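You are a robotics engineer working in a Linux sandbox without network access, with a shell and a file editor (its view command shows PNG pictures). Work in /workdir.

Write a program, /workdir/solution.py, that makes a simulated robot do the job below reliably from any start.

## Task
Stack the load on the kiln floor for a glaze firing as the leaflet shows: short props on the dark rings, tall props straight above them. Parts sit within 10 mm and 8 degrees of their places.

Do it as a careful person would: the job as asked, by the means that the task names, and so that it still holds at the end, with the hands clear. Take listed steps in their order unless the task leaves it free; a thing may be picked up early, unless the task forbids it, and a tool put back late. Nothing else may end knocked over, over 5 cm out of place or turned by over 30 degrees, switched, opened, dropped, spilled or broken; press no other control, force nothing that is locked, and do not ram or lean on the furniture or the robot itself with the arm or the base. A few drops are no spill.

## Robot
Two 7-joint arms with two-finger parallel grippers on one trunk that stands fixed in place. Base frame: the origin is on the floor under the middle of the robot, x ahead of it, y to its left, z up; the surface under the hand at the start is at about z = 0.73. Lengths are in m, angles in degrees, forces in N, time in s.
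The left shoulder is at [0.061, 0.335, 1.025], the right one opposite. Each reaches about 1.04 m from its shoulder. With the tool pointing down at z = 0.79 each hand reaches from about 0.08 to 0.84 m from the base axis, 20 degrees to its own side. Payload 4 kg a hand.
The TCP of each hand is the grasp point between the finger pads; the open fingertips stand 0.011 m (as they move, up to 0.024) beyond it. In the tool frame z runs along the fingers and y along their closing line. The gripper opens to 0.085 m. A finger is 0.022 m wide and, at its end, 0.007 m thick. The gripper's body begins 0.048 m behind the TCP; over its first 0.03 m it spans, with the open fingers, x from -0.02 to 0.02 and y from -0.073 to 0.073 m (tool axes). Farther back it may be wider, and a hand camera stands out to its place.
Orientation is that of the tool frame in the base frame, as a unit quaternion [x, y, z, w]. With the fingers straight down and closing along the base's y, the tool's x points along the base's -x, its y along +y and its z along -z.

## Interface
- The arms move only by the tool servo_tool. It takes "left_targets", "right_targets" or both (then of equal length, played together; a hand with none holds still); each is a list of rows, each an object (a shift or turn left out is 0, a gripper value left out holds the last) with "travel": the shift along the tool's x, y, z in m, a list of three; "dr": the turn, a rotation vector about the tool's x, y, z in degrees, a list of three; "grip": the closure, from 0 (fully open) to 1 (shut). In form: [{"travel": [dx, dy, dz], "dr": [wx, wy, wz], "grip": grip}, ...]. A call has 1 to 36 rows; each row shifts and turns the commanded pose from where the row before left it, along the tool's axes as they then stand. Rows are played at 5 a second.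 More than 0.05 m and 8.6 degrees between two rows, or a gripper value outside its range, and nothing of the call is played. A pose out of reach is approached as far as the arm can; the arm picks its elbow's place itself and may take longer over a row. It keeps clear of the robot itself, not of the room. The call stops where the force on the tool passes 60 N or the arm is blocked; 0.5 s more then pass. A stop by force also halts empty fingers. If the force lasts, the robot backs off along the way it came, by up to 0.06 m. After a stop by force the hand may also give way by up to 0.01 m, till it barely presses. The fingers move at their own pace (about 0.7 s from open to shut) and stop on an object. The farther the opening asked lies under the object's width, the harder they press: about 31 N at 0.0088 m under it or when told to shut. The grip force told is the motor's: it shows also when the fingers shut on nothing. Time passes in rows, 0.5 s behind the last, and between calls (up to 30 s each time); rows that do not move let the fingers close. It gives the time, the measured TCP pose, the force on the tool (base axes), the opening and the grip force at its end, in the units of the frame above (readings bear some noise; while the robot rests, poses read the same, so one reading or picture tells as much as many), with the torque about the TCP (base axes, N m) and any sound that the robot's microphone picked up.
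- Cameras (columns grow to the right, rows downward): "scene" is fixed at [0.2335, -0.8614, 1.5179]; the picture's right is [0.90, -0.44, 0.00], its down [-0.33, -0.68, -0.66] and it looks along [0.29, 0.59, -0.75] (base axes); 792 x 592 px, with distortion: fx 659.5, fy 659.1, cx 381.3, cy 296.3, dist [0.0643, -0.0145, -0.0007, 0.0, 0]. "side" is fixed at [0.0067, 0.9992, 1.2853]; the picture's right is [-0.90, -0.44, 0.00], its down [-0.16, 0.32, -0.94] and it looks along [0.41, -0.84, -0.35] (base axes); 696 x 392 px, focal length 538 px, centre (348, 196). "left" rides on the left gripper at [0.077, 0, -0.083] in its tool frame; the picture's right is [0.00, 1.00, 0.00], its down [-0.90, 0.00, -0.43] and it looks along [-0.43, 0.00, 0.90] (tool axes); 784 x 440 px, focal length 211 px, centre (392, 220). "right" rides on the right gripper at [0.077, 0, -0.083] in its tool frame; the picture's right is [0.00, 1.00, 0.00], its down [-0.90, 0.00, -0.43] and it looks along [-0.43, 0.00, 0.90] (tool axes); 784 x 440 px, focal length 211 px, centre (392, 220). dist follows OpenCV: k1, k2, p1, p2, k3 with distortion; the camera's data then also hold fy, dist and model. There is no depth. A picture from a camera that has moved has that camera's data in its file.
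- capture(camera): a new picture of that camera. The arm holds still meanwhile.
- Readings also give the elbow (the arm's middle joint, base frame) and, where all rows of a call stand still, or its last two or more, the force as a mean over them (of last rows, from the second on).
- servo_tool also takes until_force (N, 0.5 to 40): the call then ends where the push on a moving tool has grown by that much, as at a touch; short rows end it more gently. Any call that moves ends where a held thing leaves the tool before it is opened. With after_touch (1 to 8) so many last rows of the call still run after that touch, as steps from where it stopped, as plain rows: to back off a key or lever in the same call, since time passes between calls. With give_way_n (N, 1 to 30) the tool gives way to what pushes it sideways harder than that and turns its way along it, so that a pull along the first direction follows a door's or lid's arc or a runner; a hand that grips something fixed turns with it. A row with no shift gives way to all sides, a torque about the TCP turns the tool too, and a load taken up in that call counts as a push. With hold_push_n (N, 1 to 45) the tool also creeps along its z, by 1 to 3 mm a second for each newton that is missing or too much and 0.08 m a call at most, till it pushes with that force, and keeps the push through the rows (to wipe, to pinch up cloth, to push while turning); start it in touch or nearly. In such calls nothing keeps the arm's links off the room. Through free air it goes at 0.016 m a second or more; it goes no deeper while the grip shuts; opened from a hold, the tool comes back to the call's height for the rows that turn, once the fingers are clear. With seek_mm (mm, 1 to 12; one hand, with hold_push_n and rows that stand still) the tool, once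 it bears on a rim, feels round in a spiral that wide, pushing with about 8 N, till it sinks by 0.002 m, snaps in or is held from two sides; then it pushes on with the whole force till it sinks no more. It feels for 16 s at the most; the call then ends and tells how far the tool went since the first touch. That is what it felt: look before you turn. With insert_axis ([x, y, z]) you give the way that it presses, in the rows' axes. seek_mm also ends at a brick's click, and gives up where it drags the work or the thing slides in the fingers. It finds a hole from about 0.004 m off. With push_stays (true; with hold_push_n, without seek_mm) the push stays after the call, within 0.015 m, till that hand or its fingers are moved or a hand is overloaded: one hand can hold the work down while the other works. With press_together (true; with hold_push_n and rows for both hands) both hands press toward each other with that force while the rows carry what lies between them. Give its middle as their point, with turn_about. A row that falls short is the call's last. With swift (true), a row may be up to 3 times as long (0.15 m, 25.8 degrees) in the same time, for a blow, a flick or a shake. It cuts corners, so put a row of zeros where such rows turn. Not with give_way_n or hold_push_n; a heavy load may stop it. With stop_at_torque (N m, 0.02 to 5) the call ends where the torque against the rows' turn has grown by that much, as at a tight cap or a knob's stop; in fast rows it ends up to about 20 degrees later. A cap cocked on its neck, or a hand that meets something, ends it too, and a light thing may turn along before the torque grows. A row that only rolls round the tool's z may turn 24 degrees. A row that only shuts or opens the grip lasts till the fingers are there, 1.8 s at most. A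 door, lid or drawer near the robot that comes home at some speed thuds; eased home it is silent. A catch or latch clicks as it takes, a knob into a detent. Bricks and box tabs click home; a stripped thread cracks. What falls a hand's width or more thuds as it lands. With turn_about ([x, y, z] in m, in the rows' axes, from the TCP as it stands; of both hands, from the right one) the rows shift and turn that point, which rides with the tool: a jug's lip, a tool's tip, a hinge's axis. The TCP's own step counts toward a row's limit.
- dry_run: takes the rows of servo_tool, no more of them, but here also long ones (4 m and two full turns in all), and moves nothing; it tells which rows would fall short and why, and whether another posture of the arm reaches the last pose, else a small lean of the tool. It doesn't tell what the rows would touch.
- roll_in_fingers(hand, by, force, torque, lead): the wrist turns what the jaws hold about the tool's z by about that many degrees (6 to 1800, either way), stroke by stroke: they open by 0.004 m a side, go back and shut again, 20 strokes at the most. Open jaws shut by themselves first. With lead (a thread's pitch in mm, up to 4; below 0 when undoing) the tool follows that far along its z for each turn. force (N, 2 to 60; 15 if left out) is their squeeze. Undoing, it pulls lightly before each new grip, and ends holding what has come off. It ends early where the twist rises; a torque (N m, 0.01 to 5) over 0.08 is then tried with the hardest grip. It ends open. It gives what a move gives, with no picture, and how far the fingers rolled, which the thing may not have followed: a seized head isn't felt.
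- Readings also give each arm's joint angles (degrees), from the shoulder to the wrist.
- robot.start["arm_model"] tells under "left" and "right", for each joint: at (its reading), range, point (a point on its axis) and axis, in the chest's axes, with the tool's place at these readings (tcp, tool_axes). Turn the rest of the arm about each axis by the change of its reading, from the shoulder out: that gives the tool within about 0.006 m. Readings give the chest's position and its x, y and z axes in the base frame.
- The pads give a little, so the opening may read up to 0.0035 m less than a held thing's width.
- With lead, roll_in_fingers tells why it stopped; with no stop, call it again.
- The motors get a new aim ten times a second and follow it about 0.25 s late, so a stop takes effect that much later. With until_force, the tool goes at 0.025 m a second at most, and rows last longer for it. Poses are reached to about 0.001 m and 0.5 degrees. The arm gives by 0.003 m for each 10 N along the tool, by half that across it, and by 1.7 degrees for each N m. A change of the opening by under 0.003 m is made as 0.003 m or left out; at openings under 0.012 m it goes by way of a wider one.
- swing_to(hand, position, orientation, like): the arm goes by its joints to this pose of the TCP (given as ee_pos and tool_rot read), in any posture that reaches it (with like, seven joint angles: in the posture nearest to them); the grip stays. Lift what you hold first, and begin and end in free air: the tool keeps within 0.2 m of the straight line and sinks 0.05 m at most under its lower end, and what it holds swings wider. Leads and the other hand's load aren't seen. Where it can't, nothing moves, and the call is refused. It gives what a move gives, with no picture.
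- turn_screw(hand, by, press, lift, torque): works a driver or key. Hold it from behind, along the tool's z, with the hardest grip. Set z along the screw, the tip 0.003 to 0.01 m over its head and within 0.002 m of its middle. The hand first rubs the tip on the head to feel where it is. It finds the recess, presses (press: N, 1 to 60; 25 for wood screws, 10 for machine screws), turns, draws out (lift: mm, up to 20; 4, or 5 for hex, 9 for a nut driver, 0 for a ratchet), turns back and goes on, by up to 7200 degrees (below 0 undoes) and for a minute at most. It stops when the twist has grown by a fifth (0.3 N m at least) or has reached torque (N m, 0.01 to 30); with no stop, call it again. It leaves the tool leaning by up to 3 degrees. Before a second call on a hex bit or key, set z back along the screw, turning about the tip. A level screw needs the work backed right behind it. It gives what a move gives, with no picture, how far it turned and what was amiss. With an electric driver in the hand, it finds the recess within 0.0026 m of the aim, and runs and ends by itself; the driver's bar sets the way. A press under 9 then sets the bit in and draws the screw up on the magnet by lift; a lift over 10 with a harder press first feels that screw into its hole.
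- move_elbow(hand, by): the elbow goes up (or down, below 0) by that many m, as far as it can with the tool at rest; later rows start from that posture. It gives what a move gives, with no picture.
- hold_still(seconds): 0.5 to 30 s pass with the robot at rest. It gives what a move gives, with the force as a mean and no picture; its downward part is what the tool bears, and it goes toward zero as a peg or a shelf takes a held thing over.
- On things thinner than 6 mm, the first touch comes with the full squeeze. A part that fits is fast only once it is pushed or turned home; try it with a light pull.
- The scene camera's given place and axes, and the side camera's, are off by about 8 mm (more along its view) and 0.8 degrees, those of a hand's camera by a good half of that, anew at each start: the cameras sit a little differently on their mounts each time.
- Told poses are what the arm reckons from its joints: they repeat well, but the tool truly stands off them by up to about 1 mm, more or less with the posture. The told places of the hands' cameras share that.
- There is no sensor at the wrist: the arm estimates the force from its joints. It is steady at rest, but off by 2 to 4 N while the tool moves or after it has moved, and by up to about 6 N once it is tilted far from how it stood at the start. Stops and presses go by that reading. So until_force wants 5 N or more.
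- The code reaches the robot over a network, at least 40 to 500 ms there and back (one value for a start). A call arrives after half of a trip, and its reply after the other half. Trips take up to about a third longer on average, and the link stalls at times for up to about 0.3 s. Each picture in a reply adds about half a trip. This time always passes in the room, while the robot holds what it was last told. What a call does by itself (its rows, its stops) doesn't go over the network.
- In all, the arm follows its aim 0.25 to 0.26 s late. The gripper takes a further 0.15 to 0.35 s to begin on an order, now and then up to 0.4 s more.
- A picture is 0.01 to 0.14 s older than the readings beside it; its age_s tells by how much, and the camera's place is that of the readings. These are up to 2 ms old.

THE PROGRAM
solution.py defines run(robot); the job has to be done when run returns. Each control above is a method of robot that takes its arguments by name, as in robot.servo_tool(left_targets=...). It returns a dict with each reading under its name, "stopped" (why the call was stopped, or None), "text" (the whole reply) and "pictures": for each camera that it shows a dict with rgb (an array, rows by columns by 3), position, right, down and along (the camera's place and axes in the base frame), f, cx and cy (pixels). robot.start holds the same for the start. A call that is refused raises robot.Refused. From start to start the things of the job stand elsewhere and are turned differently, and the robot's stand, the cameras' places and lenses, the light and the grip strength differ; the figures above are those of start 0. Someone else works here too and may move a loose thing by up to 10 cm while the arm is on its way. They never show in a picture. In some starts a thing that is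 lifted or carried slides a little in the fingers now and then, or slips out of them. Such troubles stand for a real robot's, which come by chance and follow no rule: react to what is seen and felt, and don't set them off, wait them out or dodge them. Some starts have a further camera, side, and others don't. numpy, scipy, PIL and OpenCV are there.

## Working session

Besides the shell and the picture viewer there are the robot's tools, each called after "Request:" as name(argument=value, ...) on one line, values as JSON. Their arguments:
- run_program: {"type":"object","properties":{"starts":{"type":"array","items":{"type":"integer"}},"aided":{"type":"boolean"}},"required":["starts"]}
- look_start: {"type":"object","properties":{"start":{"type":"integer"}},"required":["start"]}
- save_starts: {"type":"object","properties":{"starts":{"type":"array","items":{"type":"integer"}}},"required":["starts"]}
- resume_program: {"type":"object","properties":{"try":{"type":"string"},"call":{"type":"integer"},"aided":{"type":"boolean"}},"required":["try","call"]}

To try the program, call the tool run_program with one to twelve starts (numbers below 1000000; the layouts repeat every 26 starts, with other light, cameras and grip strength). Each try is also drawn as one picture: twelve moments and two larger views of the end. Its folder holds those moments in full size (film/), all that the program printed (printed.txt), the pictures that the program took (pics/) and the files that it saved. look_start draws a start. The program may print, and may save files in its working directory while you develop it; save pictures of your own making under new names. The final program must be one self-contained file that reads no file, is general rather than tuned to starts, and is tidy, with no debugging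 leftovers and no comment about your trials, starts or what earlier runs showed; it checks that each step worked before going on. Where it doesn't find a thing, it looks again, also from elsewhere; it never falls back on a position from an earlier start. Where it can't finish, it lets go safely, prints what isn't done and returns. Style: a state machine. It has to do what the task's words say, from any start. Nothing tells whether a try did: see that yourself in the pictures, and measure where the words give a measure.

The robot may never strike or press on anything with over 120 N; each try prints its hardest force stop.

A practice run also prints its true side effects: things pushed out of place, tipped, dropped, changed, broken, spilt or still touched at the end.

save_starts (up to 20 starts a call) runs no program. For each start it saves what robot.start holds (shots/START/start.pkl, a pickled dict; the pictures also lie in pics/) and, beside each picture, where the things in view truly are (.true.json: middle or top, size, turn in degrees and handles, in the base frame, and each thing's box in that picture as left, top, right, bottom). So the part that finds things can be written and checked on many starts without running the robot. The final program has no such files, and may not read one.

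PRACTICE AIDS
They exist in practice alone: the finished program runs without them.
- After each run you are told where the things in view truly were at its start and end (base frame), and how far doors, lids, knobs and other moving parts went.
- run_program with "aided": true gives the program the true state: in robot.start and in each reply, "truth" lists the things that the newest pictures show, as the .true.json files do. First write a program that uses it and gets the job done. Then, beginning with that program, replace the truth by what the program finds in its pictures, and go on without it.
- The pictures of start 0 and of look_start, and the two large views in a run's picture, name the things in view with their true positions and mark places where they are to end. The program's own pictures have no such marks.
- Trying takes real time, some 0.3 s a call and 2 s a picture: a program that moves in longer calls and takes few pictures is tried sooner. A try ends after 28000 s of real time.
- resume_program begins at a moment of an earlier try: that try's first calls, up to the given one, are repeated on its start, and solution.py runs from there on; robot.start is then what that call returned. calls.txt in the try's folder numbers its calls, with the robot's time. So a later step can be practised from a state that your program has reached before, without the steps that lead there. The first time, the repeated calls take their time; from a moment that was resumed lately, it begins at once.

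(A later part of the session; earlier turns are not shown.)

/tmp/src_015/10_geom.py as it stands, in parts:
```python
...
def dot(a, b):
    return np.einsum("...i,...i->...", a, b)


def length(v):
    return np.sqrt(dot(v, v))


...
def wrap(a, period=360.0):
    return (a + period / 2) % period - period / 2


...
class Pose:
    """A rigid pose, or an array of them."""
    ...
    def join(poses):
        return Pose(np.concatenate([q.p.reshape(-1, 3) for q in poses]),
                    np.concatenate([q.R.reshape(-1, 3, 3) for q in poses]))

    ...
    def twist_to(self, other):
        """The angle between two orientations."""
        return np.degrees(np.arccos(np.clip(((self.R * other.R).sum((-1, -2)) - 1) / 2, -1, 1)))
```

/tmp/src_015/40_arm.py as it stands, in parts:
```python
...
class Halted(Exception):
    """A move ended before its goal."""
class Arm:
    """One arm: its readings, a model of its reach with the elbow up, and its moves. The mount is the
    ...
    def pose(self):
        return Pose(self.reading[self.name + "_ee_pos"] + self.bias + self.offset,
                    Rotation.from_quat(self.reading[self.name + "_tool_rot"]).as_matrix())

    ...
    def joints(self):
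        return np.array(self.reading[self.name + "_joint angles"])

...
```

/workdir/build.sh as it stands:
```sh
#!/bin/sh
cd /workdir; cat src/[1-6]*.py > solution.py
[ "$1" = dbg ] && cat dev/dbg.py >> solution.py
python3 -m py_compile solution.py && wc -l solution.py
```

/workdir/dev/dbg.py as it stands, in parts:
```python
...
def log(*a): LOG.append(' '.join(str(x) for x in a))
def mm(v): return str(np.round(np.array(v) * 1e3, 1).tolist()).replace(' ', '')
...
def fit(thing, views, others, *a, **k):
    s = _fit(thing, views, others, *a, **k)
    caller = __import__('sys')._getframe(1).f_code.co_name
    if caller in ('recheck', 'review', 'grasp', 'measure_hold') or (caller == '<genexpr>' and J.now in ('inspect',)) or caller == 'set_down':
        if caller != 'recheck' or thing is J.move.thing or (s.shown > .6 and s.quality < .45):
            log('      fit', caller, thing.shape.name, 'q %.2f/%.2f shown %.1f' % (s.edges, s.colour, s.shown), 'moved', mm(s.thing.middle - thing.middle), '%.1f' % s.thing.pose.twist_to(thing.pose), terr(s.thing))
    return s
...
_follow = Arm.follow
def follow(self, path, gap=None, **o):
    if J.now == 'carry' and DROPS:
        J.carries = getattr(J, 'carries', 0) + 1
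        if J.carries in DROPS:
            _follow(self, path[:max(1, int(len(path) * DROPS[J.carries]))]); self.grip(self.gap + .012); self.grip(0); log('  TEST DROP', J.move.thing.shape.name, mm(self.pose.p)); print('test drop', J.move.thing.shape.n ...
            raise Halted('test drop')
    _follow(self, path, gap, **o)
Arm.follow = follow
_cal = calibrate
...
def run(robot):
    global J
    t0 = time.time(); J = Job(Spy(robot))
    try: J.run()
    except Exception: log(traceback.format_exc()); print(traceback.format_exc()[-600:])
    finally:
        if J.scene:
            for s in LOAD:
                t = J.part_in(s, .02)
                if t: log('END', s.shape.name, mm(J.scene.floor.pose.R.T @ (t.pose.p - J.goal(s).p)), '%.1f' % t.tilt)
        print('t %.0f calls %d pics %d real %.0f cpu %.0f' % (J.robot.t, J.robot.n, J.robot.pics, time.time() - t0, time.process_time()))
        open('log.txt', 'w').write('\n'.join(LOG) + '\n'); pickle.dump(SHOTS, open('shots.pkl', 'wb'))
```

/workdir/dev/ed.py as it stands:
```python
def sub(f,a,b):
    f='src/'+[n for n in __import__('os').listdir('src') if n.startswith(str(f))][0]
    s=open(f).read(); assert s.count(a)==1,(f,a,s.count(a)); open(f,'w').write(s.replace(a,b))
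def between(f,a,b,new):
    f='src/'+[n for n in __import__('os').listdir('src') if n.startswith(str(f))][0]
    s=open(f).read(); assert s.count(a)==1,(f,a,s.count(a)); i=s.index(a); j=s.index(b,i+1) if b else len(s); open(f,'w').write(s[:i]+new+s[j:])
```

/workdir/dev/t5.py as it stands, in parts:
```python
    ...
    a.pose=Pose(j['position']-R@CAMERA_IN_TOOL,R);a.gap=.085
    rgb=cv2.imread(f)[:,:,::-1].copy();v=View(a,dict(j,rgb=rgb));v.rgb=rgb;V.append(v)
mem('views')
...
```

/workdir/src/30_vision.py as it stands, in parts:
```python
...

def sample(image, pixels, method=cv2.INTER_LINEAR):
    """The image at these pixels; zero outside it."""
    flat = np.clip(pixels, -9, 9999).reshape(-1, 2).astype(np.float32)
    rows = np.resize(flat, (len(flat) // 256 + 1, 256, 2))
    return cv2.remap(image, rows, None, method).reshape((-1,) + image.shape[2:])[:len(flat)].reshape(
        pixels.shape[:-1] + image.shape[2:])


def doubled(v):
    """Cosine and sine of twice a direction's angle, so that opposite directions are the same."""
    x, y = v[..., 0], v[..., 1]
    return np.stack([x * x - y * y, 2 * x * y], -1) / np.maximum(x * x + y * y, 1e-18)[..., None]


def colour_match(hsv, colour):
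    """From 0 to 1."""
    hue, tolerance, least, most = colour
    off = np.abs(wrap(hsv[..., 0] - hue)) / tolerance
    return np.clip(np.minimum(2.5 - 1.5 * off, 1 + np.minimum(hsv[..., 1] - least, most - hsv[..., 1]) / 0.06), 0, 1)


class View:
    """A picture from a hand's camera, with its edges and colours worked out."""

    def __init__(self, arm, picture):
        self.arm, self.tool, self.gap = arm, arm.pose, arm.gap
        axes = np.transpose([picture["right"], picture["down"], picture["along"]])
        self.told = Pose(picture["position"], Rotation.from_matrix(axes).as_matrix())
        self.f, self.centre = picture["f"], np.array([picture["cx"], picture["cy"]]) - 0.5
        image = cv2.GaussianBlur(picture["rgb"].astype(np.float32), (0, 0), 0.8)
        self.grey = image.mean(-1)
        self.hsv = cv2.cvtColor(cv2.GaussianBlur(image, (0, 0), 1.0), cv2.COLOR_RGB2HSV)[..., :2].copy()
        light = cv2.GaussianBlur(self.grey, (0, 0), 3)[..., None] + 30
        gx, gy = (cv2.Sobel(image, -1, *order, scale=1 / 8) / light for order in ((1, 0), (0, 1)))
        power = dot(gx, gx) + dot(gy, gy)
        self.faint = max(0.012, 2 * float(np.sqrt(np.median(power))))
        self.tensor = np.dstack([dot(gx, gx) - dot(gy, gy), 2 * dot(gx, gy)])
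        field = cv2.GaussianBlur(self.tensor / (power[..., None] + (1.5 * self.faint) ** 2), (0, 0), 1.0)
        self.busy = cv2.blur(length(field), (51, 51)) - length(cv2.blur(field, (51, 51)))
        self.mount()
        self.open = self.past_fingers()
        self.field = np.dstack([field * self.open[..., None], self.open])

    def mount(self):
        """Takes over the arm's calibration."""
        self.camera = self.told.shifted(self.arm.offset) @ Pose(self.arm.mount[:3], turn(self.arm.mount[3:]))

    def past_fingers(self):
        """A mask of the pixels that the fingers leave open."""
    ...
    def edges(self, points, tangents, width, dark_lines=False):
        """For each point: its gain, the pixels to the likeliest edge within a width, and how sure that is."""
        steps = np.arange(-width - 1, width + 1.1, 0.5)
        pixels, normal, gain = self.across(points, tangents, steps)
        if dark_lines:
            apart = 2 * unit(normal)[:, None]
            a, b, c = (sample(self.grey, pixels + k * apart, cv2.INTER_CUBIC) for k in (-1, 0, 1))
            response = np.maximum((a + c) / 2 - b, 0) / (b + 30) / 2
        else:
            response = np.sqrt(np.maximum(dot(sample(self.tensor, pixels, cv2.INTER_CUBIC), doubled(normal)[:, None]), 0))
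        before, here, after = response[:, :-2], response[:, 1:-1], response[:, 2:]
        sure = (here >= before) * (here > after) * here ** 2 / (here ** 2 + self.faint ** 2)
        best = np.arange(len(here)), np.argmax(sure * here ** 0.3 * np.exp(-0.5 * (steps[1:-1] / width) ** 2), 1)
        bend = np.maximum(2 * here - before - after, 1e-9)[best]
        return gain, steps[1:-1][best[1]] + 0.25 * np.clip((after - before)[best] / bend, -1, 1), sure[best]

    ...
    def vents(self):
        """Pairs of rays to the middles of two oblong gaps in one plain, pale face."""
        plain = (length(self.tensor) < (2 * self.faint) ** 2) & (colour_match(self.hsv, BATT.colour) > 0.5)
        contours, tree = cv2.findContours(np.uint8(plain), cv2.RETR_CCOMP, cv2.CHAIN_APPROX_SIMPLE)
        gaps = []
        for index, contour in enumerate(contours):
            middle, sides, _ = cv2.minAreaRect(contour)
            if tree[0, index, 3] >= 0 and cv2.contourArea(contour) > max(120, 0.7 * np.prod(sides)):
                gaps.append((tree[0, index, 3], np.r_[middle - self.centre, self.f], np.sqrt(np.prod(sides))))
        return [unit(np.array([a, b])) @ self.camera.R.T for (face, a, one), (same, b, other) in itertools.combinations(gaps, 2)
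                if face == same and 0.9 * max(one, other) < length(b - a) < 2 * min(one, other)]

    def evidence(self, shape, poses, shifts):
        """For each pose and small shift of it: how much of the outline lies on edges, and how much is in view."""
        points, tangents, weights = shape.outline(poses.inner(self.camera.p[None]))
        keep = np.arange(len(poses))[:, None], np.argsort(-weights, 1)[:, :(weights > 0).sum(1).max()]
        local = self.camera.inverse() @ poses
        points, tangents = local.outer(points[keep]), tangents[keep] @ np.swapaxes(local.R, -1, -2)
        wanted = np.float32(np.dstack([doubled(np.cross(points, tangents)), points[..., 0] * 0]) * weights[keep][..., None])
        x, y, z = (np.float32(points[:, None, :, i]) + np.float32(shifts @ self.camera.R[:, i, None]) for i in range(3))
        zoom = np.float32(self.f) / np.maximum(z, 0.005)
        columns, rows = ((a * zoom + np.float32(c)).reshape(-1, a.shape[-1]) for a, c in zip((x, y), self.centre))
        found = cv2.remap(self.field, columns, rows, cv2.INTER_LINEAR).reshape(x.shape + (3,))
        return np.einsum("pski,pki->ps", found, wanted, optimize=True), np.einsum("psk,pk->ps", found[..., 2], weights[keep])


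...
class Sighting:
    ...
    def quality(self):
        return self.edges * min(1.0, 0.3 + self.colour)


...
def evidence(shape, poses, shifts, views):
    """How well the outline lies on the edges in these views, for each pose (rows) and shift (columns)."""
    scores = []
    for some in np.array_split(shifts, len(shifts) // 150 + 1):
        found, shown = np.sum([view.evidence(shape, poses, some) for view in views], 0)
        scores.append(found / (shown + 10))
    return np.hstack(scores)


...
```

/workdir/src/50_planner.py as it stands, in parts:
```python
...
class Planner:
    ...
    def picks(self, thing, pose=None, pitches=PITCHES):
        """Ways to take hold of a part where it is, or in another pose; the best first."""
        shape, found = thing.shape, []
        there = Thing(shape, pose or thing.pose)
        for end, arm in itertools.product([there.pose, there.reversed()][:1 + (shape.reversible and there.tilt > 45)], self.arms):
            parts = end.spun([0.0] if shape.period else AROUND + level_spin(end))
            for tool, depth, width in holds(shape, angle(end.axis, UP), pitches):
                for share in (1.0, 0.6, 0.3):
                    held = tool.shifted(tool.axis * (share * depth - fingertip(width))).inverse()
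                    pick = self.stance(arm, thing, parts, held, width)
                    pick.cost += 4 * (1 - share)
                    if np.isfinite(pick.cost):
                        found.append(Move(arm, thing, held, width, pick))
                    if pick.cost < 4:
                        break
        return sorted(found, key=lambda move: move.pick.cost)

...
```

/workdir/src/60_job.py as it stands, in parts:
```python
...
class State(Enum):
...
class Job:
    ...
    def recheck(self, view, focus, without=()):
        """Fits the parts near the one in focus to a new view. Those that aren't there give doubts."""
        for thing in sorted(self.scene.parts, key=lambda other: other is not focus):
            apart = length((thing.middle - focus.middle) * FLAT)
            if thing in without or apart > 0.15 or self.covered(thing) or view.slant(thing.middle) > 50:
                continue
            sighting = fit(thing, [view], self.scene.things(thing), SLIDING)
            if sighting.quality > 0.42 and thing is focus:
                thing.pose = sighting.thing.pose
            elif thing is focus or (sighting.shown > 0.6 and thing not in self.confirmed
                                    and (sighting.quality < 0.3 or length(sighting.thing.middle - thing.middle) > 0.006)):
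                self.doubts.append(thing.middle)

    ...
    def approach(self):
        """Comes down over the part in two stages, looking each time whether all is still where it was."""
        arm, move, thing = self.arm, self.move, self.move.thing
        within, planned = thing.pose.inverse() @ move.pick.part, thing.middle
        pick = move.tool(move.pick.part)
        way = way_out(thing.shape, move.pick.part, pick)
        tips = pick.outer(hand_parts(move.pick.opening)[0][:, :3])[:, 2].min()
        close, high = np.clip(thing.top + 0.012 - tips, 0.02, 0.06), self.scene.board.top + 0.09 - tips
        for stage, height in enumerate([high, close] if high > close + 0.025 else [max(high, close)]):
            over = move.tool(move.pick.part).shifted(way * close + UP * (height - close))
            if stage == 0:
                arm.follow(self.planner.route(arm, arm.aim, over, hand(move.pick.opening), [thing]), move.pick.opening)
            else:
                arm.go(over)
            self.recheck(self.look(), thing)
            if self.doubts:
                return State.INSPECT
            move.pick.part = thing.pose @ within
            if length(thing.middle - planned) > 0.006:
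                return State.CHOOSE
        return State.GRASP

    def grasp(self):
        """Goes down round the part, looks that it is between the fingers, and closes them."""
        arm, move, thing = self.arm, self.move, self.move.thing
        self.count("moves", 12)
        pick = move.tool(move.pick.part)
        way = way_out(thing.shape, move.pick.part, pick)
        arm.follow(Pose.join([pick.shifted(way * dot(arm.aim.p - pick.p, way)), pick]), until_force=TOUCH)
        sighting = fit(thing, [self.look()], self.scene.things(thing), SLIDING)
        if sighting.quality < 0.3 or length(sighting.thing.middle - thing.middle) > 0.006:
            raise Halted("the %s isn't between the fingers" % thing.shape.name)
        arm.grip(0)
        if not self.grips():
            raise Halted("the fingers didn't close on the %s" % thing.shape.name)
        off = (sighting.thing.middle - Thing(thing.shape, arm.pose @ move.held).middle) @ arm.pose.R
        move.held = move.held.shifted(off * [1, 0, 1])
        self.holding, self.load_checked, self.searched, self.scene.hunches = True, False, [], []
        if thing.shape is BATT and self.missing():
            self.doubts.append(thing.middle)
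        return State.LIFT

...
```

View /workdir/view/a.png

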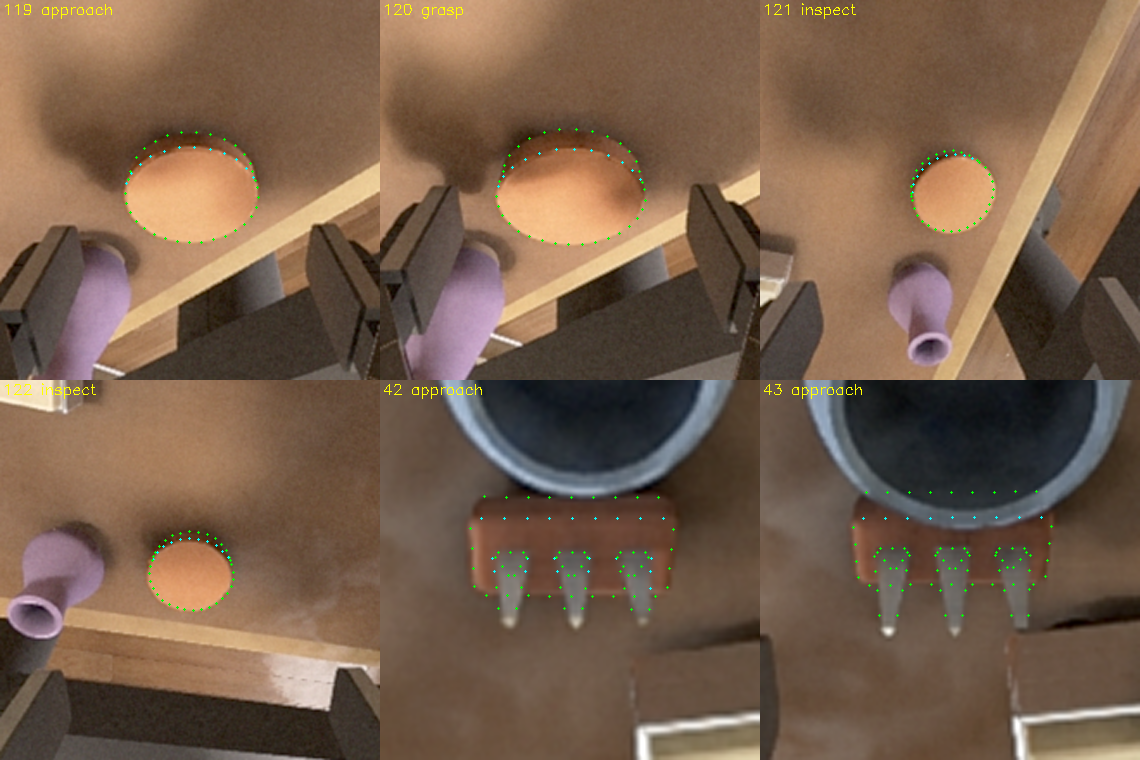

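```bash
cd /workdir && cat > /tmp/e.py <<'EOF'
exec(open('dev/ed.py').read())
between(30,'def sample(image','def doubled','''def lookup(image, columns, rows, method=cv2.INTER_LINEAR):
    """The image at pixels that come as two tables; zero outside it."""
    (top, bottom), (left, right) = (np.clip([at.min() - 2, at.max() + 4], [0, 1], [size - 1, size]).astype(int)
                                    for at, size in zip((rows, columns), image.shape))
    return cv2.remap(np.float32(image[top:bottom, left:right]), columns - np.float32(left), rows - np.float32(top), method)


def sample(image, pixels, method=cv2.INTER_LINEAR):
    """The image at any array of pixels."""
    flat = np.float32(pixels.reshape(-1, 2))
    columns, rows = (np.resize(at, (len(at) // 256 + 1, 256)) for at in flat.T)
    found = lookup(image, columns, rows, method).reshape((-1,) + image.shape[2:])
    return found[:len(flat)].reshape(pixels.shape[:-1] + image.shape[2:])


''')
sub(30,'''    hue, tolerance, least, most = colour
    off = np.abs(wrap(hsv[..., 0] - hue)) / tolerance
''','''    hsv, (hue, tolerance, least, most) = np.float32(hsv), colour
    off = np.abs(wrap(hsv[..., 0] - hue)) / tolerance
''')
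between(30,'        self.grey = image.mean(-1)','    def mount(self):','''        grey, hsv = image.mean(-1), cv2.cvtColor(cv2.GaussianBlur(image, (0, 0), 1.0), cv2.COLOR_RGB2HSV)[..., :2]
        light = cv2.GaussianBlur(grey, (0, 0), 3)[..., None] + 30
        gx, gy = (cv2.Sobel(image, -1, *order, scale=1 / 8) / light for order in ((1, 0), (0, 1)))
        power = dot(gx, gx) + dot(gy, gy)
        self.faint = max(0.012, 2 * float(np.sqrt(np.median(power))))
        tensor = np.dstack([dot(gx, gx) - dot(gy, gy), 2 * dot(gx, gy)])
        field = cv2.GaussianBlur(tensor / (power[..., None] + (1.5 * self.faint) ** 2), (0, 0), 1.0)
        busy = cv2.blur(length(field), (51, 51)) - length(cv2.blur(field, (51, 51)))
        self.grey, self.hsv, self.busy, self.tensor = map(np.float16, (grey, hsv, busy, tensor / self.faint ** 2))
        self.mount()
        self.open = self.past_fingers()
        self.field = np.float16(np.dstack([field * self.open[..., None], self.open]))

''')
sub(30,"response = np.maximum((a + c) / 2 - b, 0) / (b + 30) / 2","response = np.maximum((a + c) / 2 - b, 0) / (b + 30) / 2 / self.faint")
sub(30,"here ** 2 / (here ** 2 + self.faint ** 2)","here ** 2 / (here ** 2 + 1)")
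sub(30,"plain = (length(self.tensor) < (2 * self.faint) ** 2) &","plain = (length(np.float32(self.tensor)) < 4) &")
sub(30,"found = cv2.remap(self.field, columns, rows, cv2.INTER_LINEAR).reshape(x.shape + (3,))","found = lookup(self.field, columns, rows).reshape(x.shape + (3,))")
sub(30,'''    """A picture from a hand's camera, with its edges and colours worked out."""''','''    """A picture from a hand's camera, with its edges and colours worked out. The tensor holds the
    edges' doubled direction and their power, in units of the faintest edge that counts."""''')
sub(30,'''        return self.edges * min(1.0, 0.3 + self.colour)
''','''        return self.edges * min(1.0, 0.3 + self.colour)
''')
sub(60,"            if sighting.quality > 0.42 and thing is focus:","            if thing is focus and (sighting.quality > 0.42 or sighting.edges > 0.5):")
sub(60,'''            if self.doubts:
                return State.INSPECT
            move.pick''','''            if self.doubts:
                if thing in self.confirmed:
                    self.planner.failures.append((arm, pick))
                return State.INSPECT
            move.pick''')
sub(60,"        if sighting.quality < 0.3 or length(sighting.thing.middle - thing.middle) > 0.006:\n            raise Halted(\"the %s isn't","        if (sighting.quality < 0.3 and sighting.edges < 0.45) or length(sighting.thing.middle - thing.middle) > 0.006:\n            raise Halted(\"the %s isn't")
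sub(50,"pick.cost += 4 * (1 - share)","pick.cost += 4 * (1 - share) + 5 * (share * depth < 0.002)")
EOF
python3 /tmp/e.py; grep -n "faint" src/*.py; OMP_NUM_THREADS=1 python3 dev/t5.py 015_start4
```

```text
src/30_vision.py:37:    edges' doubled direction and their power, in units of the faintest edge that counts."""
src/30_vision.py:49:        self.faint = max(0.012, 2 * float(np.sqrt(np.median(power))))
src/30_vision.py:51:        field = cv2.GaussianBlur(tensor / (power[..., None] + (1.5 * self.faint) ** 2), (0, 0), 1.0)
src/30_vision.py:53:        self.grey, self.hsv, self.busy, self.tensor = map(np.float16, (grey, hsv, busy, tensor / self.faint ** 2))
src/30_vision.py:99:            response = np.maximum((a + c) / 2 - b, 0) / (b + 30) / 2 / self.faint
views 304 MB 2
0.09720268845558167
0.09141631796956062
cal 342 MB 3
True
fix 342 MB 6
find 342 MB 20
19
```

```bash
cd /workdir && sed -i 's/len(shifts) \/\/ 150 + 1/len(shifts) * len(poses) \/\/ 4000 + 1/' src/30_vision.py && sed -i 's/v.rgb=rgb;V.append/V.append/' dev/t5.py && OMP_NUM_THREADS=1 python3 dev/t5.py 015_start4 && OMP_NUM_THREADS=1 python3 dev/t4.py 2>&1 | cut -c1-200
```

```text
views 281 MB 1
0.09720268845558167
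0.09141631796956062
cal 281 MB 2
True
fix 289 MB 4
find 289 MB 16
19
008_start1 True clutter 1343 t 2 14 missing [] minq cone pack:0.51/0.65 short prop:0.55/0.80 short prop:0.55/0.76
    salt dish [0.33, 0.483, 0.752] err [-3.7 -0.   1.2] tilt 175/0 yaw 0 q 0.67/0.92
    cone pack [0.215, 0.341, 0.756] err [-1.1 -2.7  1.4] tilt 0/0 yaw 4 q 0.51/0.65
008_start3 True clutter 885 t 2 14 missing [] minq tall prop:0.59/0.97 cup:0.61/0.93 cone pack:0.61/0.81
012_start2 True clutter 929 t 2 14 missing [] minq cone pack:0.54/0.86 vase:0.61/0.97 cup:0.63/0.93
012_start4 True clutter 1433 t 2 15 missing [] minq cone pack:0.56/0.75 lid:0.70/1.00 batt:0.72/0.90
012_start6 True clutter 1142 t 2 14 missing [] minq cone pack:0.59/0.85 cup:0.62/0.95 tall prop:0.64/0.88
012_start8 True clutter 1073 t 2 17 missing [] minq cone pack:0.58/0.88 vase:0.69/0.96 batt:0.74/0.81
012_start9 True clutter 1135 t 2 15 missing [] minq cone pack:0.57/0.92 tall prop:0.58/0.96 vase:0.64/0.99
012_start11 True clutter 831 t 2 15 missing [] minq cone pack:0.61/0.72 tall prop:0.62/0.93 tall prop:0.66/0.96
012_start13 True clutter 1083 t 2 14 missing ['tall prop'] minq cone pack:0.47/0.85 tall prop:0.60/0.96 vase:0.64/0.89
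    tall kiln prop [0.641, -0.223, 0.743] err [-113.9 -169.6   19.4] tilt 0/90 yaw 0 q 0.60/0.96
012_start15 True clutter 975 t 2 15 missing [] minq cone pack:0.56/0.84 short prop:0.64/0.85 tall prop:0.70/0.97
012_start16 True clutter 969 t 2 14 missing [] minq cone pack:0.59/0.78 vase:0.66/0.95 short prop:0.70/0.92
012_start20 True clutter 1122 t 2 14 missing [] minq cone pack:0.67/0.87 vase:0.68/0.97 cup:0.75/0.92
```

```bash
cd /workdir && python3 - <<'EOF'
s=open('dev/dbg.py').read()
s=s.replace("    _follow(self, path, gap, **o)\nArm.follow","""    try: _follow(self, path, gap, **o)
    except Halted:
        g = Pose.join([path])[-1]; log('  short by', mm(self.pose.p - g.p), '%.1f' % self.pose.twist_to(g), self.joints.round().tolist(), [l for l in self.reading['text'].split('\\n') if not l.startswith(('left_', 'right_', 'chest', 't:'))], 'force', self.reading[self.name + '_contact_force']); raise
Arm.follow""")
s=s.replace("(caller == '<genexpr>' and J.now in ('inspect',))","(caller == '<genexpr>' and __import__('sys')._getframe(2).f_code.co_name == 'set_right_way_round')")
s=s.replace("real %.0f cpu %.0f' % (J.robot.t, J.robot.n, J.robot.pics, time.time() - t0, time.process_time())","real %.0f cpu %.0f mem %d' % (J.robot.t, J.robot.n, J.robot.pics, time.time() - t0, time.process_time(), __import__('resource').getrusage(0).ru_maxrss // 1024)")
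open('dev/dbg.py','w').write(s)
EOF
./build.sh dbg
```

```text
1851 solution.py
```

Request:
run_program(starts=[18,23,24,25,26,32,34,37,42,46], aided=true)

```text
start 18: the program ran to its end; ended at 869 s after 402 calls; force stops 0; side effects: none; picture: runs/017_start18/film.png
truly, at the start (base frame, m): kiln floor middle [0.413, -0.05, 0.761], turned -90.0 degrees; short kiln prop middle [0.209, 0.24, 0.76], turned 163.0 degrees; short kiln prop middle [0.248, 0.313, 0.76], turned -67.0 degrees; short kiln prop middle [0.25, 0.19, 0.76], turned -90.0 degrees; vented kiln batt middle [0.455, 0.205, 0.751], turned -90.0 degrees; tall kiln prop middle [0.34, -0.579, 0.761], turned -53.0 degrees; tall kiln prop middle [0.459, -0.484, 0.761], turned 89.0 degrees; tall kiln prop middle [0.28, -0.32, 0.77], turned -20.0 degrees; vented kiln batt middle [0.455, -0.305, 0.751], turned -90.0 degrees; salt dish middle [0.372, 0.337, 0.752], turned -155.0 degrees; small tumbler middle [0.343, -0.352, 0.764], turned 81.0 degrees; salt dish middle [0.33, 0.225, 0.752], turned -90.0 degrees; small tumbler middle [0.41, -0.437, 0.764], turned 178.0 degrees; cone pack middle [0.321, 0.089, 0.756], turned -8.0 degrees; egg cup middle [0.26, -0.4, 0.76], turned 178.0 degrees; little jar middle [0.33, 0.14, 0.76], turned -90.0 degrees
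truly, at the end (base frame, m): kiln floor middle [0.413, -0.05, 0.761], turned -90.0 degrees; short kiln prop middle [0.375, -0.115, 0.805], turned 75.0 degrees; short kiln prop middle [0.468, -0.05, 0.805], turned -157.0 degrees; short kiln prop middle [0.376, 0.016, 0.805], turned 122.0 degrees; vented kiln batt middle [0.419, -0.05, 0.83], turned -90.0 degrees; tall kiln prop middle [0.47, -0.051, 0.866], turned 126.0 degrees; tall kiln prop middle [0.374, -0.115, 0.866], turned -90.0 degrees; tall kiln prop middle [0.374, 0.015, 0.866], turned 55.0 degrees; vented kiln batt middle [0.419, -0.049, 0.901], turned -90.0 degrees; salt dish middle [0.449, -0.109, 0.797], turned -101.0 degrees; small tumbler middle [0.45, 0.009, 0.86], turned 20.0 degrees; salt dish middle [0.45, 0.006, 0.797], turned -45.0 degrees; small tumbler middle [0.449, -0.108, 0.86], turned 133.0 degrees; cone pack middle [0.381, -0.049, 0.801], turned -90.0 degrees; egg cup middle [0.38, -0.052, 0.856], turned -61.0 degrees; little jar middle [0.449, 0.007, 0.927], turned 105.0 degrees
The load is stacked.
t 869 calls 402 pics 145 real 456 cpu 45 mem 302

start 23: the program ran to its end; ended at 837 s after 432 calls; force stops 0; side effects: none; picture: runs/017_start23/film.png
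truly, at the start (base frame, m): kiln floor middle [0.463, 0.05, 0.761], turned -90.0 degrees; short kiln prop middle [0.261, 0.44, 0.76], turned -108.0 degrees; short kiln prop middle [0.261, 0.364, 0.76], turned -179.0 degrees; short kiln prop middle [0.325, 0.088, 0.76], turned -106.0 degrees; vented kiln batt middle [0.505, 0.305, 0.751], turned -90.0 degrees; tall kiln prop middle [0.297, -0.387, 0.743], turned 0.0 degrees; tall kiln prop middle [0.364, -0.223, 0.77], turned 99.0 degrees; tall kiln prop middle [0.3, -0.19, 0.77], turned -90.0 degrees; vented kiln batt middle [0.505, -0.205, 0.751], turned -90.0 degrees; salt dish middle [0.335, 0.436, 0.752], turned 74.0 degrees; small tumbler middle [0.482, -0.402, 0.749], turned -174.0 degrees; salt dish middle [0.442, 0.459, 0.749], turned -11.0 degrees; small tumbler middle [0.381, -0.45, 0.755], turned 107.0 degrees; cone pack middle [0.276, 0.245, 0.756], turned -128.0 degrees; egg cup middle [0.394, -0.274, 0.76], turned 180.0 degrees; little jar middle [0.393, 0.232, 0.76], turned 102.0 degrees
truly, at the end (base frame, m): kiln floor middle [0.463, 0.05, 0.761], turned -90.0 degrees; short kiln prop middle [0.518, 0.051, 0.805], turned 102.0 degrees; short kiln prop middle [0.424, -0.016, 0.805], turned 31.0 degrees; short kiln prop middle [0.424, 0.116, 0.805], turned 121.0 degrees; vented kiln batt middle [0.469, 0.05, 0.901], turned -90.0 degrees; tall kiln prop middle [0.518, 0.049, 0.866], turned -43.0 degrees; tall kiln prop middle [0.424, -0.016, 0.866], turned -97.0 degrees; tall kiln prop middle [0.424, 0.115, 0.866], turned -165.0 degrees; vented kiln batt middle [0.471, 0.05, 0.83], turned -90.0 degrees; salt dish middle [0.499, -0.008, 0.797], turned 119.0 degrees; small tumbler middle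 [0.497, -0.006, 0.86], turned 89.0 degrees; salt dish middle [0.5, 0.108, 0.797], turned 16.0 degrees; small tumbler middle [0.499, 0.108, 0.86], turned 75.0 degrees; cone pack middle [0.43, 0.05, 0.801], turned -90.0 degrees; egg cup middle [0.428, 0.05, 0.856], turned -75.0 degrees; little jar middle [0.498, 0.109, 0.927], turned 163.0 degrees
The load is stacked.
t 837 calls 432 pics 159 real 467 cpu 54 mem 302

start 24: the program ran to its end; ended at 907 s after 493 calls; force stops 0; side effects: none; picture: runs/017_start24/film.png
truly, at the start (base frame, m): kiln floor middle [0.559, 0.056, 0.761], turned -90.0 degrees; short kiln prop middle [0.543, 0.436, 0.76], turned 155.0 degrees; short kiln prop middle [0.403, 0.435, 0.76], turned 12.0 degrees; short kiln prop middle [0.419, 0.289, 0.76], turned 69.0 degrees; vented kiln batt middle [0.602, 0.31, 0.751], turned -90.0 degrees; tall kiln prop middle [0.62, -0.318, 0.77], turned -46.0 degrees; tall kiln prop middle [0.394, -0.243, 0.77], turned -90.0 degrees; tall kiln prop middle [0.456, -0.145, 0.77], turned 83.0 degrees; vented kiln batt middle [0.599, -0.2, 0.751], turned -90.0 degrees; salt dish middle [0.481, 0.453, 0.752], turned 153.0 degrees; small tumbler middle [0.564, -0.389, 0.749], turned 0.0 degrees; salt dish middle [0.444, 0.372, 0.752], turned -33.0 degrees; small tumbler middle [0.459, -0.441, 0.755], turned 18.0 degrees; cone pack middle [0.381, 0.225, 0.756], turned 123.0 degrees; egg cup middle [0.463, -0.218, 0.76], turned 75.0 degrees; little jar middle [0.477, 0.246, 0.76], turned -90.0 degrees
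truly, at the end (base frame, m): kiln floor middle [0.559, 0.056, 0.761], turned -90.0 degrees; short kiln prop middle [0.52, -0.01, 0.805], turned -175.0 degrees; short kiln prop middle [0.613, 0.054, 0.805], turned -107.0 degrees; short kiln prop middle [0.521, 0.123, 0.805], turned -67.0 degrees; vented kiln batt middle [0.567, 0.056, 0.83], turned -90.0 degrees; tall kiln prop middle [0.611, 0.055, 0.866], turned 59.0 degrees; tall kiln prop middle [0.518, -0.01, 0.866], turned 89.0 degrees; tall kiln prop middle [0.519, 0.123, 0.866], turned -168.0 degrees; vented kiln batt middle [0.566, 0.055, 0.901], turned -90.0 degrees; salt dish middle [0.595, -0.002, 0.797], turned -102.0 degrees; small tumbler middle [0.593, 0.0, 0.86], turned 151.0 degrees; salt dish middle [0.595, 0.114, 0.797], turned -3.0 degrees; small tumbler middle [0.595, 0.112, 0.86], turned -53.0 degrees; cone pack middle [0.525, 0.056, 0.801], turned -90.0 degrees; egg cup middle [0.524, 0.056, 0.856], turned 105.0 degrees; little jar middle [0.595, 0.114, 0.927], turned 60.0 degrees
The load is stacked.
t 906 calls 493 pics 180 real 502 cpu 55 mem 302

start 25: the program ran to its end; ended at 818 s after 413 calls; force stops 0; side effects: none; picture: runs/017_start25/film.png
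truly, at the start (base frame, m): kiln floor middle [0.462, 0.0, 0.761], turned -89.0 degrees; short kiln prop middle [0.256, 0.351, 0.76], turned -36.0 degrees; short kiln prop middle [0.488, 0.395, 0.76], turned -102.0 degrees; short kiln prop middle [0.296, 0.238, 0.76], turned -89.0 degrees; vented kiln batt middle [0.501, 0.256, 0.751], turned -89.0 degrees; tall kiln prop middle [0.395, -0.373, 0.77], turned -160.0 degrees; tall kiln prop middle [0.307, -0.4, 0.77], turned -82.0 degrees; tall kiln prop middle [0.322, -0.445, 0.761], turned -171.0 degrees; vented kiln batt middle [0.507, -0.254, 0.751], turned -89.0 degrees; salt dish middle [0.352, 0.258, 0.752], turned -82.0 degrees; small tumbler middle [0.459, -0.395, 0.764], turned 102.0 degrees; salt dish middle [0.434, 0.388, 0.752], turned 6.0 degrees; small tumbler middle [0.368, -0.178, 0.764], turned -155.0 degrees; cone pack middle [0.297, 0.168, 0.756], turned -89.0 degrees; egg cup middle [0.301, -0.239, 0.76], turned 134.0 degrees; little jar middle [0.37, 0.168, 0.76], turned 118.0 degrees
truly, at the end (base frame, m): kiln floor middle [0.462, 0.0, 0.761], turned -89.0 degrees; short kiln prop middle [0.424, -0.065, 0.805], turned 11.0 degrees; short kiln prop middle [0.517, 0.001, 0.805], turned -101.0 degrees; short kiln prop middle [0.421, 0.066, 0.805], turned -73.0 degrees; vented kiln batt middle [0.468, 0.001, 0.901], turned -89.0 degrees; tall kiln prop middle [0.421, 0.067, 0.866], turned 156.0 degrees; tall kiln prop middle [0.424, -0.067, 0.866], turned 99.0 degrees; tall kiln prop middle [0.517, 0.001, 0.866], turned 8.0 degrees; vented kiln batt middle [0.47, 0.001, 0.83], turned -89.0 degrees; salt dish middle [0.496, 0.058, 0.797], turned -110.0 degrees; small tumbler middle [0.499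, -0.057, 0.86], turned 60.0 degrees; salt dish middle [0.497, -0.056, 0.797], turned 51.0 degrees; small tumbler middle [0.497, 0.059, 0.86], turned 134.0 degrees; cone pack middle [0.428, 0.0, 0.801], turned -89.0 degrees; egg cup middle [0.427, 0.0, 0.856], turned -120.0 degrees; little jar middle [0.495, 0.058, 0.927], turned 60.0 degrees
The load is stacked.
t 818 calls 413 pics 150 real 443 cpu 44 mem 302

start 26: the program ran to its end; ended at 840 s after 420 calls; force stops 0; side effects: none; picture: runs/017_start26/film.png
truly, at the start (base frame, m): kiln floor middle [0.563, -0.1, 0.761], turned -90.0 degrees; short kiln prop middle [0.595, 0.281, 0.76], turned 114.0 degrees; short kiln prop middle [0.5, 0.277, 0.76], turned 127.0 degrees; short kiln prop middle [0.599, 0.043, 0.76], turned 8.0 degrees; vented kiln batt middle [0.605, 0.155, 0.751], turned -90.0 degrees; tall kiln prop middle [0.443, -0.616, 0.761], turned -114.0 degrees; tall kiln prop middle [0.409, -0.357, 0.77], turned 71.0 degrees; tall kiln prop middle [0.684, -0.519, 0.761], turned 37.0 degrees; vented kiln batt middle [0.605, -0.355, 0.751], turned -90.0 degrees; salt dish middle [0.416, 0.295, 0.752], turned -89.0 degrees; small tumbler middle [0.394, -0.479, 0.764], turned 40.0 degrees; salt dish middle [0.486, 0.193, 0.752], turned 13.0 degrees; small tumbler middle [0.48, -0.38, 0.764], turned -90.0 degrees; cone pack middle [0.39, 0.091, 0.756], turned -156.0 degrees; egg cup middle [0.469, -0.286, 0.76], turned -46.0 degrees; little jar middle [0.48, 0.09, 0.76], turned -90.0 degrees
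truly, at the end (base frame, m): kiln floor middle [0.563, -0.1, 0.761], turned -90.0 degrees; short kiln prop middle [0.62, -0.1, 0.805], turned 11.0 degrees; short kiln prop middle [0.525, -0.166, 0.805], turned -86.0 degrees; short kiln prop middle [0.523, -0.033, 0.805], turned -156.0 degrees; vented kiln batt middle [0.57, -0.1, 0.83], turned -90.0 degrees; tall kiln prop middle [0.618, -0.1, 0.866], turned 151.0 degrees; tall kiln prop middle [0.523, -0.035, 0.866], turned -63.0 degrees; tall kiln prop middle [0.523, -0.166, 0.866], turned -68.0 degrees; vented kiln batt middle [0.571, -0.1, 0.901], turned -90.0 degrees; salt dish middle [0.599, -0.158, 0.797], turned 1.0 degrees; small tumbler middle [0.598, -0.158, 0.86], turned -2.0 degrees; salt dish middle [0.598, -0.042, 0.797], turned 120.0 degrees; small tumbler middle [0.599, -0.041, 0.86], turned -45.0 degrees; cone pack middle [0.53, -0.1, 0.801], turned -89.0 degrees; egg cup middle [0.529, -0.1, 0.856], turned 105.0 degrees; little jar middle [0.599, -0.042, 0.927], turned 150.0 degrees
The load is stacked.
t 839 calls 420 pics 152 real 449 cpu 44 mem 302

start 32: the program ran to its end; ended at 859 s after 430 calls; force stops 0; side effects: none; picture: runs/017_start32/film.png
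truly, at the start (base frame, m): kiln floor middle [0.58, -0.13, 0.761], turned 96.0 degrees; short kiln prop middle [0.367, 0.279, 0.76], turned 92.0 degrees; short kiln prop middle [0.377, 0.204, 0.76], turned 10.0 degrees; short kiln prop middle [0.511, 0.018, 0.76], turned 161.0 degrees; vented kiln batt middle [0.605, 0.155, 0.751], turned -90.0 degrees; tall kiln prop middle [0.596, -0.549, 0.761], turned 70.0 degrees; tall kiln prop middle [0.531, -0.548, 0.743], turned 180.0 degrees; tall kiln prop middle [0.479, -0.447, 0.77], turned -57.0 degrees; vented kiln batt middle [0.605, -0.355, 0.751], turned -90.0 degrees; salt dish middle [0.449, 0.243, 0.752], turned 27.0 degrees; small tumbler middle [0.524, -0.624, 0.755], turned -13.0 degrees; salt dish middle [0.48, 0.175, 0.752], turned -90.0 degrees; small tumbler middle [0.403, -0.416, 0.764], turned 62.0 degrees; cone pack middle [0.392, 0.089, 0.756], turned 147.0 degrees; egg cup middle [0.469, -0.298, 0.76], turned -75.0 degrees; little jar middle [0.48, 0.09, 0.76], turned -90.0 degrees
truly, at the end (base frame, m): kiln floor middle [0.58, -0.13, 0.761], turned 96.0 degrees; short kiln prop middle [0.525, -0.136, 0.805], turned -112.0 degrees; short kiln prop middle [0.613, -0.061, 0.805], turned 15.0 degrees; short kiln prop middle [0.626, -0.192, 0.805], turned -28.0 degrees; vented kiln batt middle [0.573, -0.131, 0.901], turned -85.0 degrees; tall kiln prop middle [0.614, -0.061, 0.866], turned -119.0 degrees; tall kiln prop middle [0.526, -0.136, 0.866], turned -6.0 degrees; tall kiln prop middle [0.627, -0.192, 0.866], turned -112.0 degrees; vented kiln batt middle [0.572, -0.131, 0.83], turned -85.0 degrees; salt dish middle [0.538, -0.075, 0.797], turned 167.0 degrees; small tumbler middle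 [0.539, -0.076, 0.86], turned -54.0 degrees; salt dish middle [0.549, -0.192, 0.797], turned 140.0 degrees; small tumbler middle [0.55, -0.191, 0.86], turned -159.0 degrees; cone pack middle [0.614, -0.127, 0.801], turned 95.0 degrees; egg cup middle [0.614, -0.128, 0.856], turned -100.0 degrees; little jar middle [0.549, -0.192, 0.927], turned -159.0 degrees
The load is stacked.
t 859 calls 430 pics 155 real 444 cpu 45 mem 295

start 34: the program ran to its end; ended at 815 s after 404 calls; force stops 0; side effects: none; picture: runs/017_start34/film.png
truly, at the start (base frame, m): kiln floor middle [0.563, 0.1, 0.761], turned -90.0 degrees; short kiln prop middle [0.459, 0.483, 0.76], turned 39.0 degrees; short kiln prop middle [0.377, 0.414, 0.76], turned 43.0 degrees; short kiln prop middle [0.37, 0.338, 0.76], turned -23.0 degrees; vented kiln batt middle [0.605, 0.355, 0.751], turned -90.0 degrees; tall kiln prop middle [0.484, -0.195, 0.77], turned 177.0 degrees; tall kiln prop middle [0.497, -0.077, 0.77], turned -180.0 degrees; tall kiln prop middle [0.497, -0.129, 0.77], turned -139.0 degrees; vented kiln batt middle [0.605, -0.155, 0.751], turned -90.0 degrees; salt dish middle [0.581, 0.509, 0.749], turned 108.0 degrees; small tumbler middle [0.405, -0.36, 0.755], turned -123.0 degrees; salt dish middle [0.462, 0.394, 0.752], turned -128.0 degrees; small tumbler middle [0.496, -0.393, 0.755], turned 136.0 degrees; cone pack middle [0.447, 0.314, 0.756], turned 12.0 degrees; egg cup middle [0.516, -0.284, 0.76], turned 76.0 degrees; little jar middle [0.497, 0.251, 0.76], turned -92.0 degrees
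truly, at the end (base frame, m): kiln floor middle [0.563, 0.1, 0.761], turned -90.0 degrees; short kiln prop middle [0.617, 0.1, 0.805], turned -52.0 degrees; short kiln prop middle [0.524, 0.033, 0.805], turned -90.0 degrees; short kiln prop middle [0.524, 0.166, 0.805], turned -99.0 degrees; vented kiln batt middle [0.57, 0.1, 0.83], turned -89.0 degrees; tall kiln prop middle [0.618, 0.1, 0.866], turned 88.0 degrees; tall kiln prop middle [0.522, 0.165, 0.866], turned -90.0 degrees; tall kiln prop middle [0.523, 0.034, 0.866], turned -19.0 degrees; vented kiln batt middle [0.571, 0.1, 0.901], turned 90.0 degrees; salt dish middle [0.598, 0.042, 0.797], turned 60.0 degrees; small tumbler middle [0.599, 0.158, 0.86], turned -166.0 degrees; salt dish middle [0.599, 0.158, 0.797], turned 96.0 degrees; small tumbler middle [0.6, 0.044, 0.86], turned -120.0 degrees; cone pack middle [0.528, 0.1, 0.801], turned -90.0 degrees; egg cup middle [0.527, 0.101, 0.856], turned -104.0 degrees; little jar middle [0.599, 0.157, 0.927], turned 45.0 degrees
The load is stacked.
t 814 calls 404 pics 146 real 442 cpu 43 mem 302

start 37: the program ran to its end; ended at 774 s after 424 calls; force stops 0; side effects: none; picture: runs/017_start37/film.png
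truly, at the start (base frame, m): kiln floor middle [0.463, 0.05, 0.761], turned -90.0 degrees; short kiln prop middle [0.297, 0.363, 0.76], turned 120.0 degrees; short kiln prop middle [0.347, 0.386, 0.76], turned -69.0 degrees; short kiln prop middle [0.37, 0.288, 0.76], turned -117.0 degrees; vented kiln batt middle [0.505, 0.305, 0.751], turned -90.0 degrees; tall kiln prop middle [0.316, -0.403, 0.761], turned 124.0 degrees; tall kiln prop middle [0.319, -0.217, 0.77], turned 35.0 degrees; tall kiln prop middle [0.369, -0.401, 0.743], turned 180.0 degrees; vented kiln batt middle [0.505, -0.205, 0.751], turned -90.0 degrees; salt dish middle [0.371, 0.464, 0.748], turned 18.0 degrees; small tumbler middle [0.353, -0.298, 0.764], turned 166.0 degrees; salt dish middle [0.448, 0.427, 0.752], turned 3.0 degrees; small tumbler middle [0.503, -0.417, 0.755], turned -168.0 degrees; cone pack middle [0.3, 0.22, 0.756], turned -90.0 degrees; egg cup middle [0.38, -0.155, 0.76], turned -90.0 degrees; little jar middle [0.365, 0.219, 0.76], turned 148.0 degrees
truly, at the end (base frame, m): kiln floor middle [0.463, 0.05, 0.761], turned -90.0 degrees; short kiln prop middle [0.422, -0.018, 0.805], turned -17.0 degrees; short kiln prop middle [0.518, 0.051, 0.805], turned 159.0 degrees; short kiln prop middle [0.425, 0.115, 0.805], turned -86.0 degrees; vented kiln batt middle [0.471, 0.05, 0.901], turned -90.0 degrees; tall kiln prop middle [0.423, -0.016, 0.866], turned -85.0 degrees; tall kiln prop middle [0.424, 0.116, 0.866], turned -54.0 degrees; tall kiln prop middle [0.517, 0.048, 0.866], turned -41.0 degrees; vented kiln batt middle [0.47, 0.049, 0.83], turned -90.0 degrees; salt dish middle [0.5, -0.008, 0.797], turned -8.0 degrees; small tumbler middle [0.5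, 0.107, 0.86], turned 105.0 degrees; salt dish middle [0.499, 0.108, 0.797], turned 18.0 degrees; small tumbler middle [0.499, -0.008, 0.86], turned 150.0 degrees; cone pack middle [0.43, 0.05, 0.801], turned -90.0 degrees; egg cup middle [0.429, 0.05, 0.856], turned 83.0 degrees; little jar middle [0.499, 0.109, 0.927], turned -152.0 degrees
The load is stacked.
t 774 calls 424 pics 154 real 446 cpu 48 mem 301

start 42: the program ran to its end; ended at 903 s after 435 calls; force stops 0; side effects: none; picture: runs/017_start42/film.png
truly, at the start (base frame, m): kiln floor middle [0.463, 0.0, 0.761], turned -90.0 degrees; short kiln prop middle [0.507, 0.381, 0.76], turned 173.0 degrees; short kiln prop middle [0.263, 0.312, 0.76], turned -8.0 degrees; short kiln prop middle [0.3, 0.24, 0.76], turned -90.0 degrees; vented kiln batt middle [0.505, 0.255, 0.751], turned -90.0 degrees; tall kiln prop middle [0.302, -0.316, 0.77], turned -152.0 degrees; tall kiln prop middle [0.374, -0.498, 0.761], turned -15.0 degrees; tall kiln prop middle [0.285, -0.256, 0.77], turned 83.0 degrees; vented kiln batt middle [0.505, -0.255, 0.751], turned -90.0 degrees; salt dish middle [0.434, 0.397, 0.752], turned -39.0 degrees; small tumbler middle [0.388, -0.204, 0.764], turned -62.0 degrees; salt dish middle [0.355, 0.282, 0.752], turned 68.0 degrees; small tumbler middle [0.561, -0.428, 0.749], turned 3.0 degrees; cone pack middle [0.315, 0.186, 0.756], turned 82.0 degrees; egg cup middle [0.455, -0.473, 0.751], turned 26.0 degrees; little jar middle [0.38, 0.19, 0.76], turned -90.0 degrees
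truly, at the end (base frame, m): kiln floor middle [0.463, 0.0, 0.761], turned -90.0 degrees; short kiln prop middle [0.518, 0.0, 0.805], turned 37.0 degrees; short kiln prop middle [0.424, -0.066, 0.805], turned -174.0 degrees; short kiln prop middle [0.424, 0.066, 0.805], turned 118.0 degrees; vented kiln batt middle [0.472, 0.0, 0.83], turned -90.0 degrees; tall kiln prop middle [0.425, -0.066, 0.866], turned 117.0 degrees; tall kiln prop middle [0.517, 0.001, 0.866], turned 166.0 degrees; tall kiln prop middle [0.424, 0.066, 0.866], turned 22.0 degrees; vented kiln batt middle [0.471, 0.001, 0.901], turned -90.0 degrees; salt dish middle [0.499, -0.057, 0.797], turned 60.0 degrees; small tumbler middle [0.5, 0.06, 0.86], turned -135.0 degrees; salt dish middle [0.499, 0.059, 0.797], turned 114.0 degrees; small tumbler middle [0.498, -0.055, 0.86], turned 0.0 degrees; cone pack middle [0.429, 0.0, 0.801], turned -90.0 degrees; egg cup middle [0.43, 0.0, 0.856], turned -18.0 degrees; little jar middle [0.5, 0.059, 0.927], turned -15.0 degrees
The load is stacked.
t 903 calls 435 pics 156 real 473 cpu 51 mem 302

start 46: the program ran to its end; ended at 864 s after 435 calls; force stops 0; side effects: none; picture: runs/017_start46/film.png
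truly, at the start (base frame, m): kiln floor middle [0.516, 0.089, 0.761], turned -176.0 degrees; short kiln prop middle [0.344, 0.539, 0.743], turned 4.0 degrees; short kiln prop middle [0.35, 0.4, 0.76], turned -90.0 degrees; short kiln prop middle [0.425, 0.342, 0.76], turned -156.0 degrees; vented kiln batt middle [0.555, 0.355, 0.751], turned -90.0 degrees; tall kiln prop middle [0.388, -0.105, 0.77], turned -82.0 degrees; tall kiln prop middle [0.35, -0.2, 0.77], turned -90.0 degrees; tall kiln prop middle [0.422, -0.274, 0.77], turned 178.0 degrees; vented kiln batt middle [0.555, -0.155, 0.751], turned -90.0 degrees; salt dish middle [0.457, 0.508, 0.75], turned 131.0 degrees; small tumbler middle [0.346, -0.379, 0.755], turned -106.0 degrees; salt dish middle [0.436, 0.405, 0.752], turned 71.0 degrees; small tumbler middle [0.496, -0.374, 0.755], turned 25.0 degrees; cone pack middle [0.368, 0.279, 0.756], turned 162.0 degrees; egg cup middle [0.331, -0.11, 0.76], turned 123.0 degrees; little jar middle [0.445, 0.259, 0.76], turned 155.0 degrees
truly, at the end (base frame, m): kiln floor middle [0.516, 0.089, 0.761], turned -176.0 degrees; short kiln prop middle [0.518, 0.033, 0.805], turned -120.0 degrees; short kiln prop middle [0.447, 0.124, 0.805], turned 169.0 degrees; short kiln prop middle [0.579, 0.133, 0.805], turned 28.0 degrees; vented kiln batt middle [0.518, 0.081, 0.901], turned 4.0 degrees; tall kiln prop middle [0.578, 0.133, 0.866], turned 14.0 degrees; tall kiln prop middle [0.447, 0.125, 0.866], turned -145.0 degrees; tall kiln prop middle [0.52, 0.034, 0.866], turned 151.0 degrees; vented kiln batt middle [0.516, 0.082, 0.83], turned 4.0 degrees; salt dish middle [0.46, 0.05, 0.797], turned -169.0 degrees; small tumbler middle [0.46, 0.05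, 0.86], turned 47.0 degrees; salt dish middle [0.576, 0.058, 0.797], turned 119.0 degrees; small tumbler middle [0.575, 0.057, 0.86], turned -17.0 degrees; cone pack middle [0.514, 0.124, 0.801], turned -176.0 degrees; egg cup middle [0.514, 0.123, 0.856], turned -23.0 degrees; little jar middle [0.576, 0.056, 0.927], turned 112.0 degrees
The load is stacked.
t 864 calls 435 pics 156 real 460 cpu 48 mem 302
```

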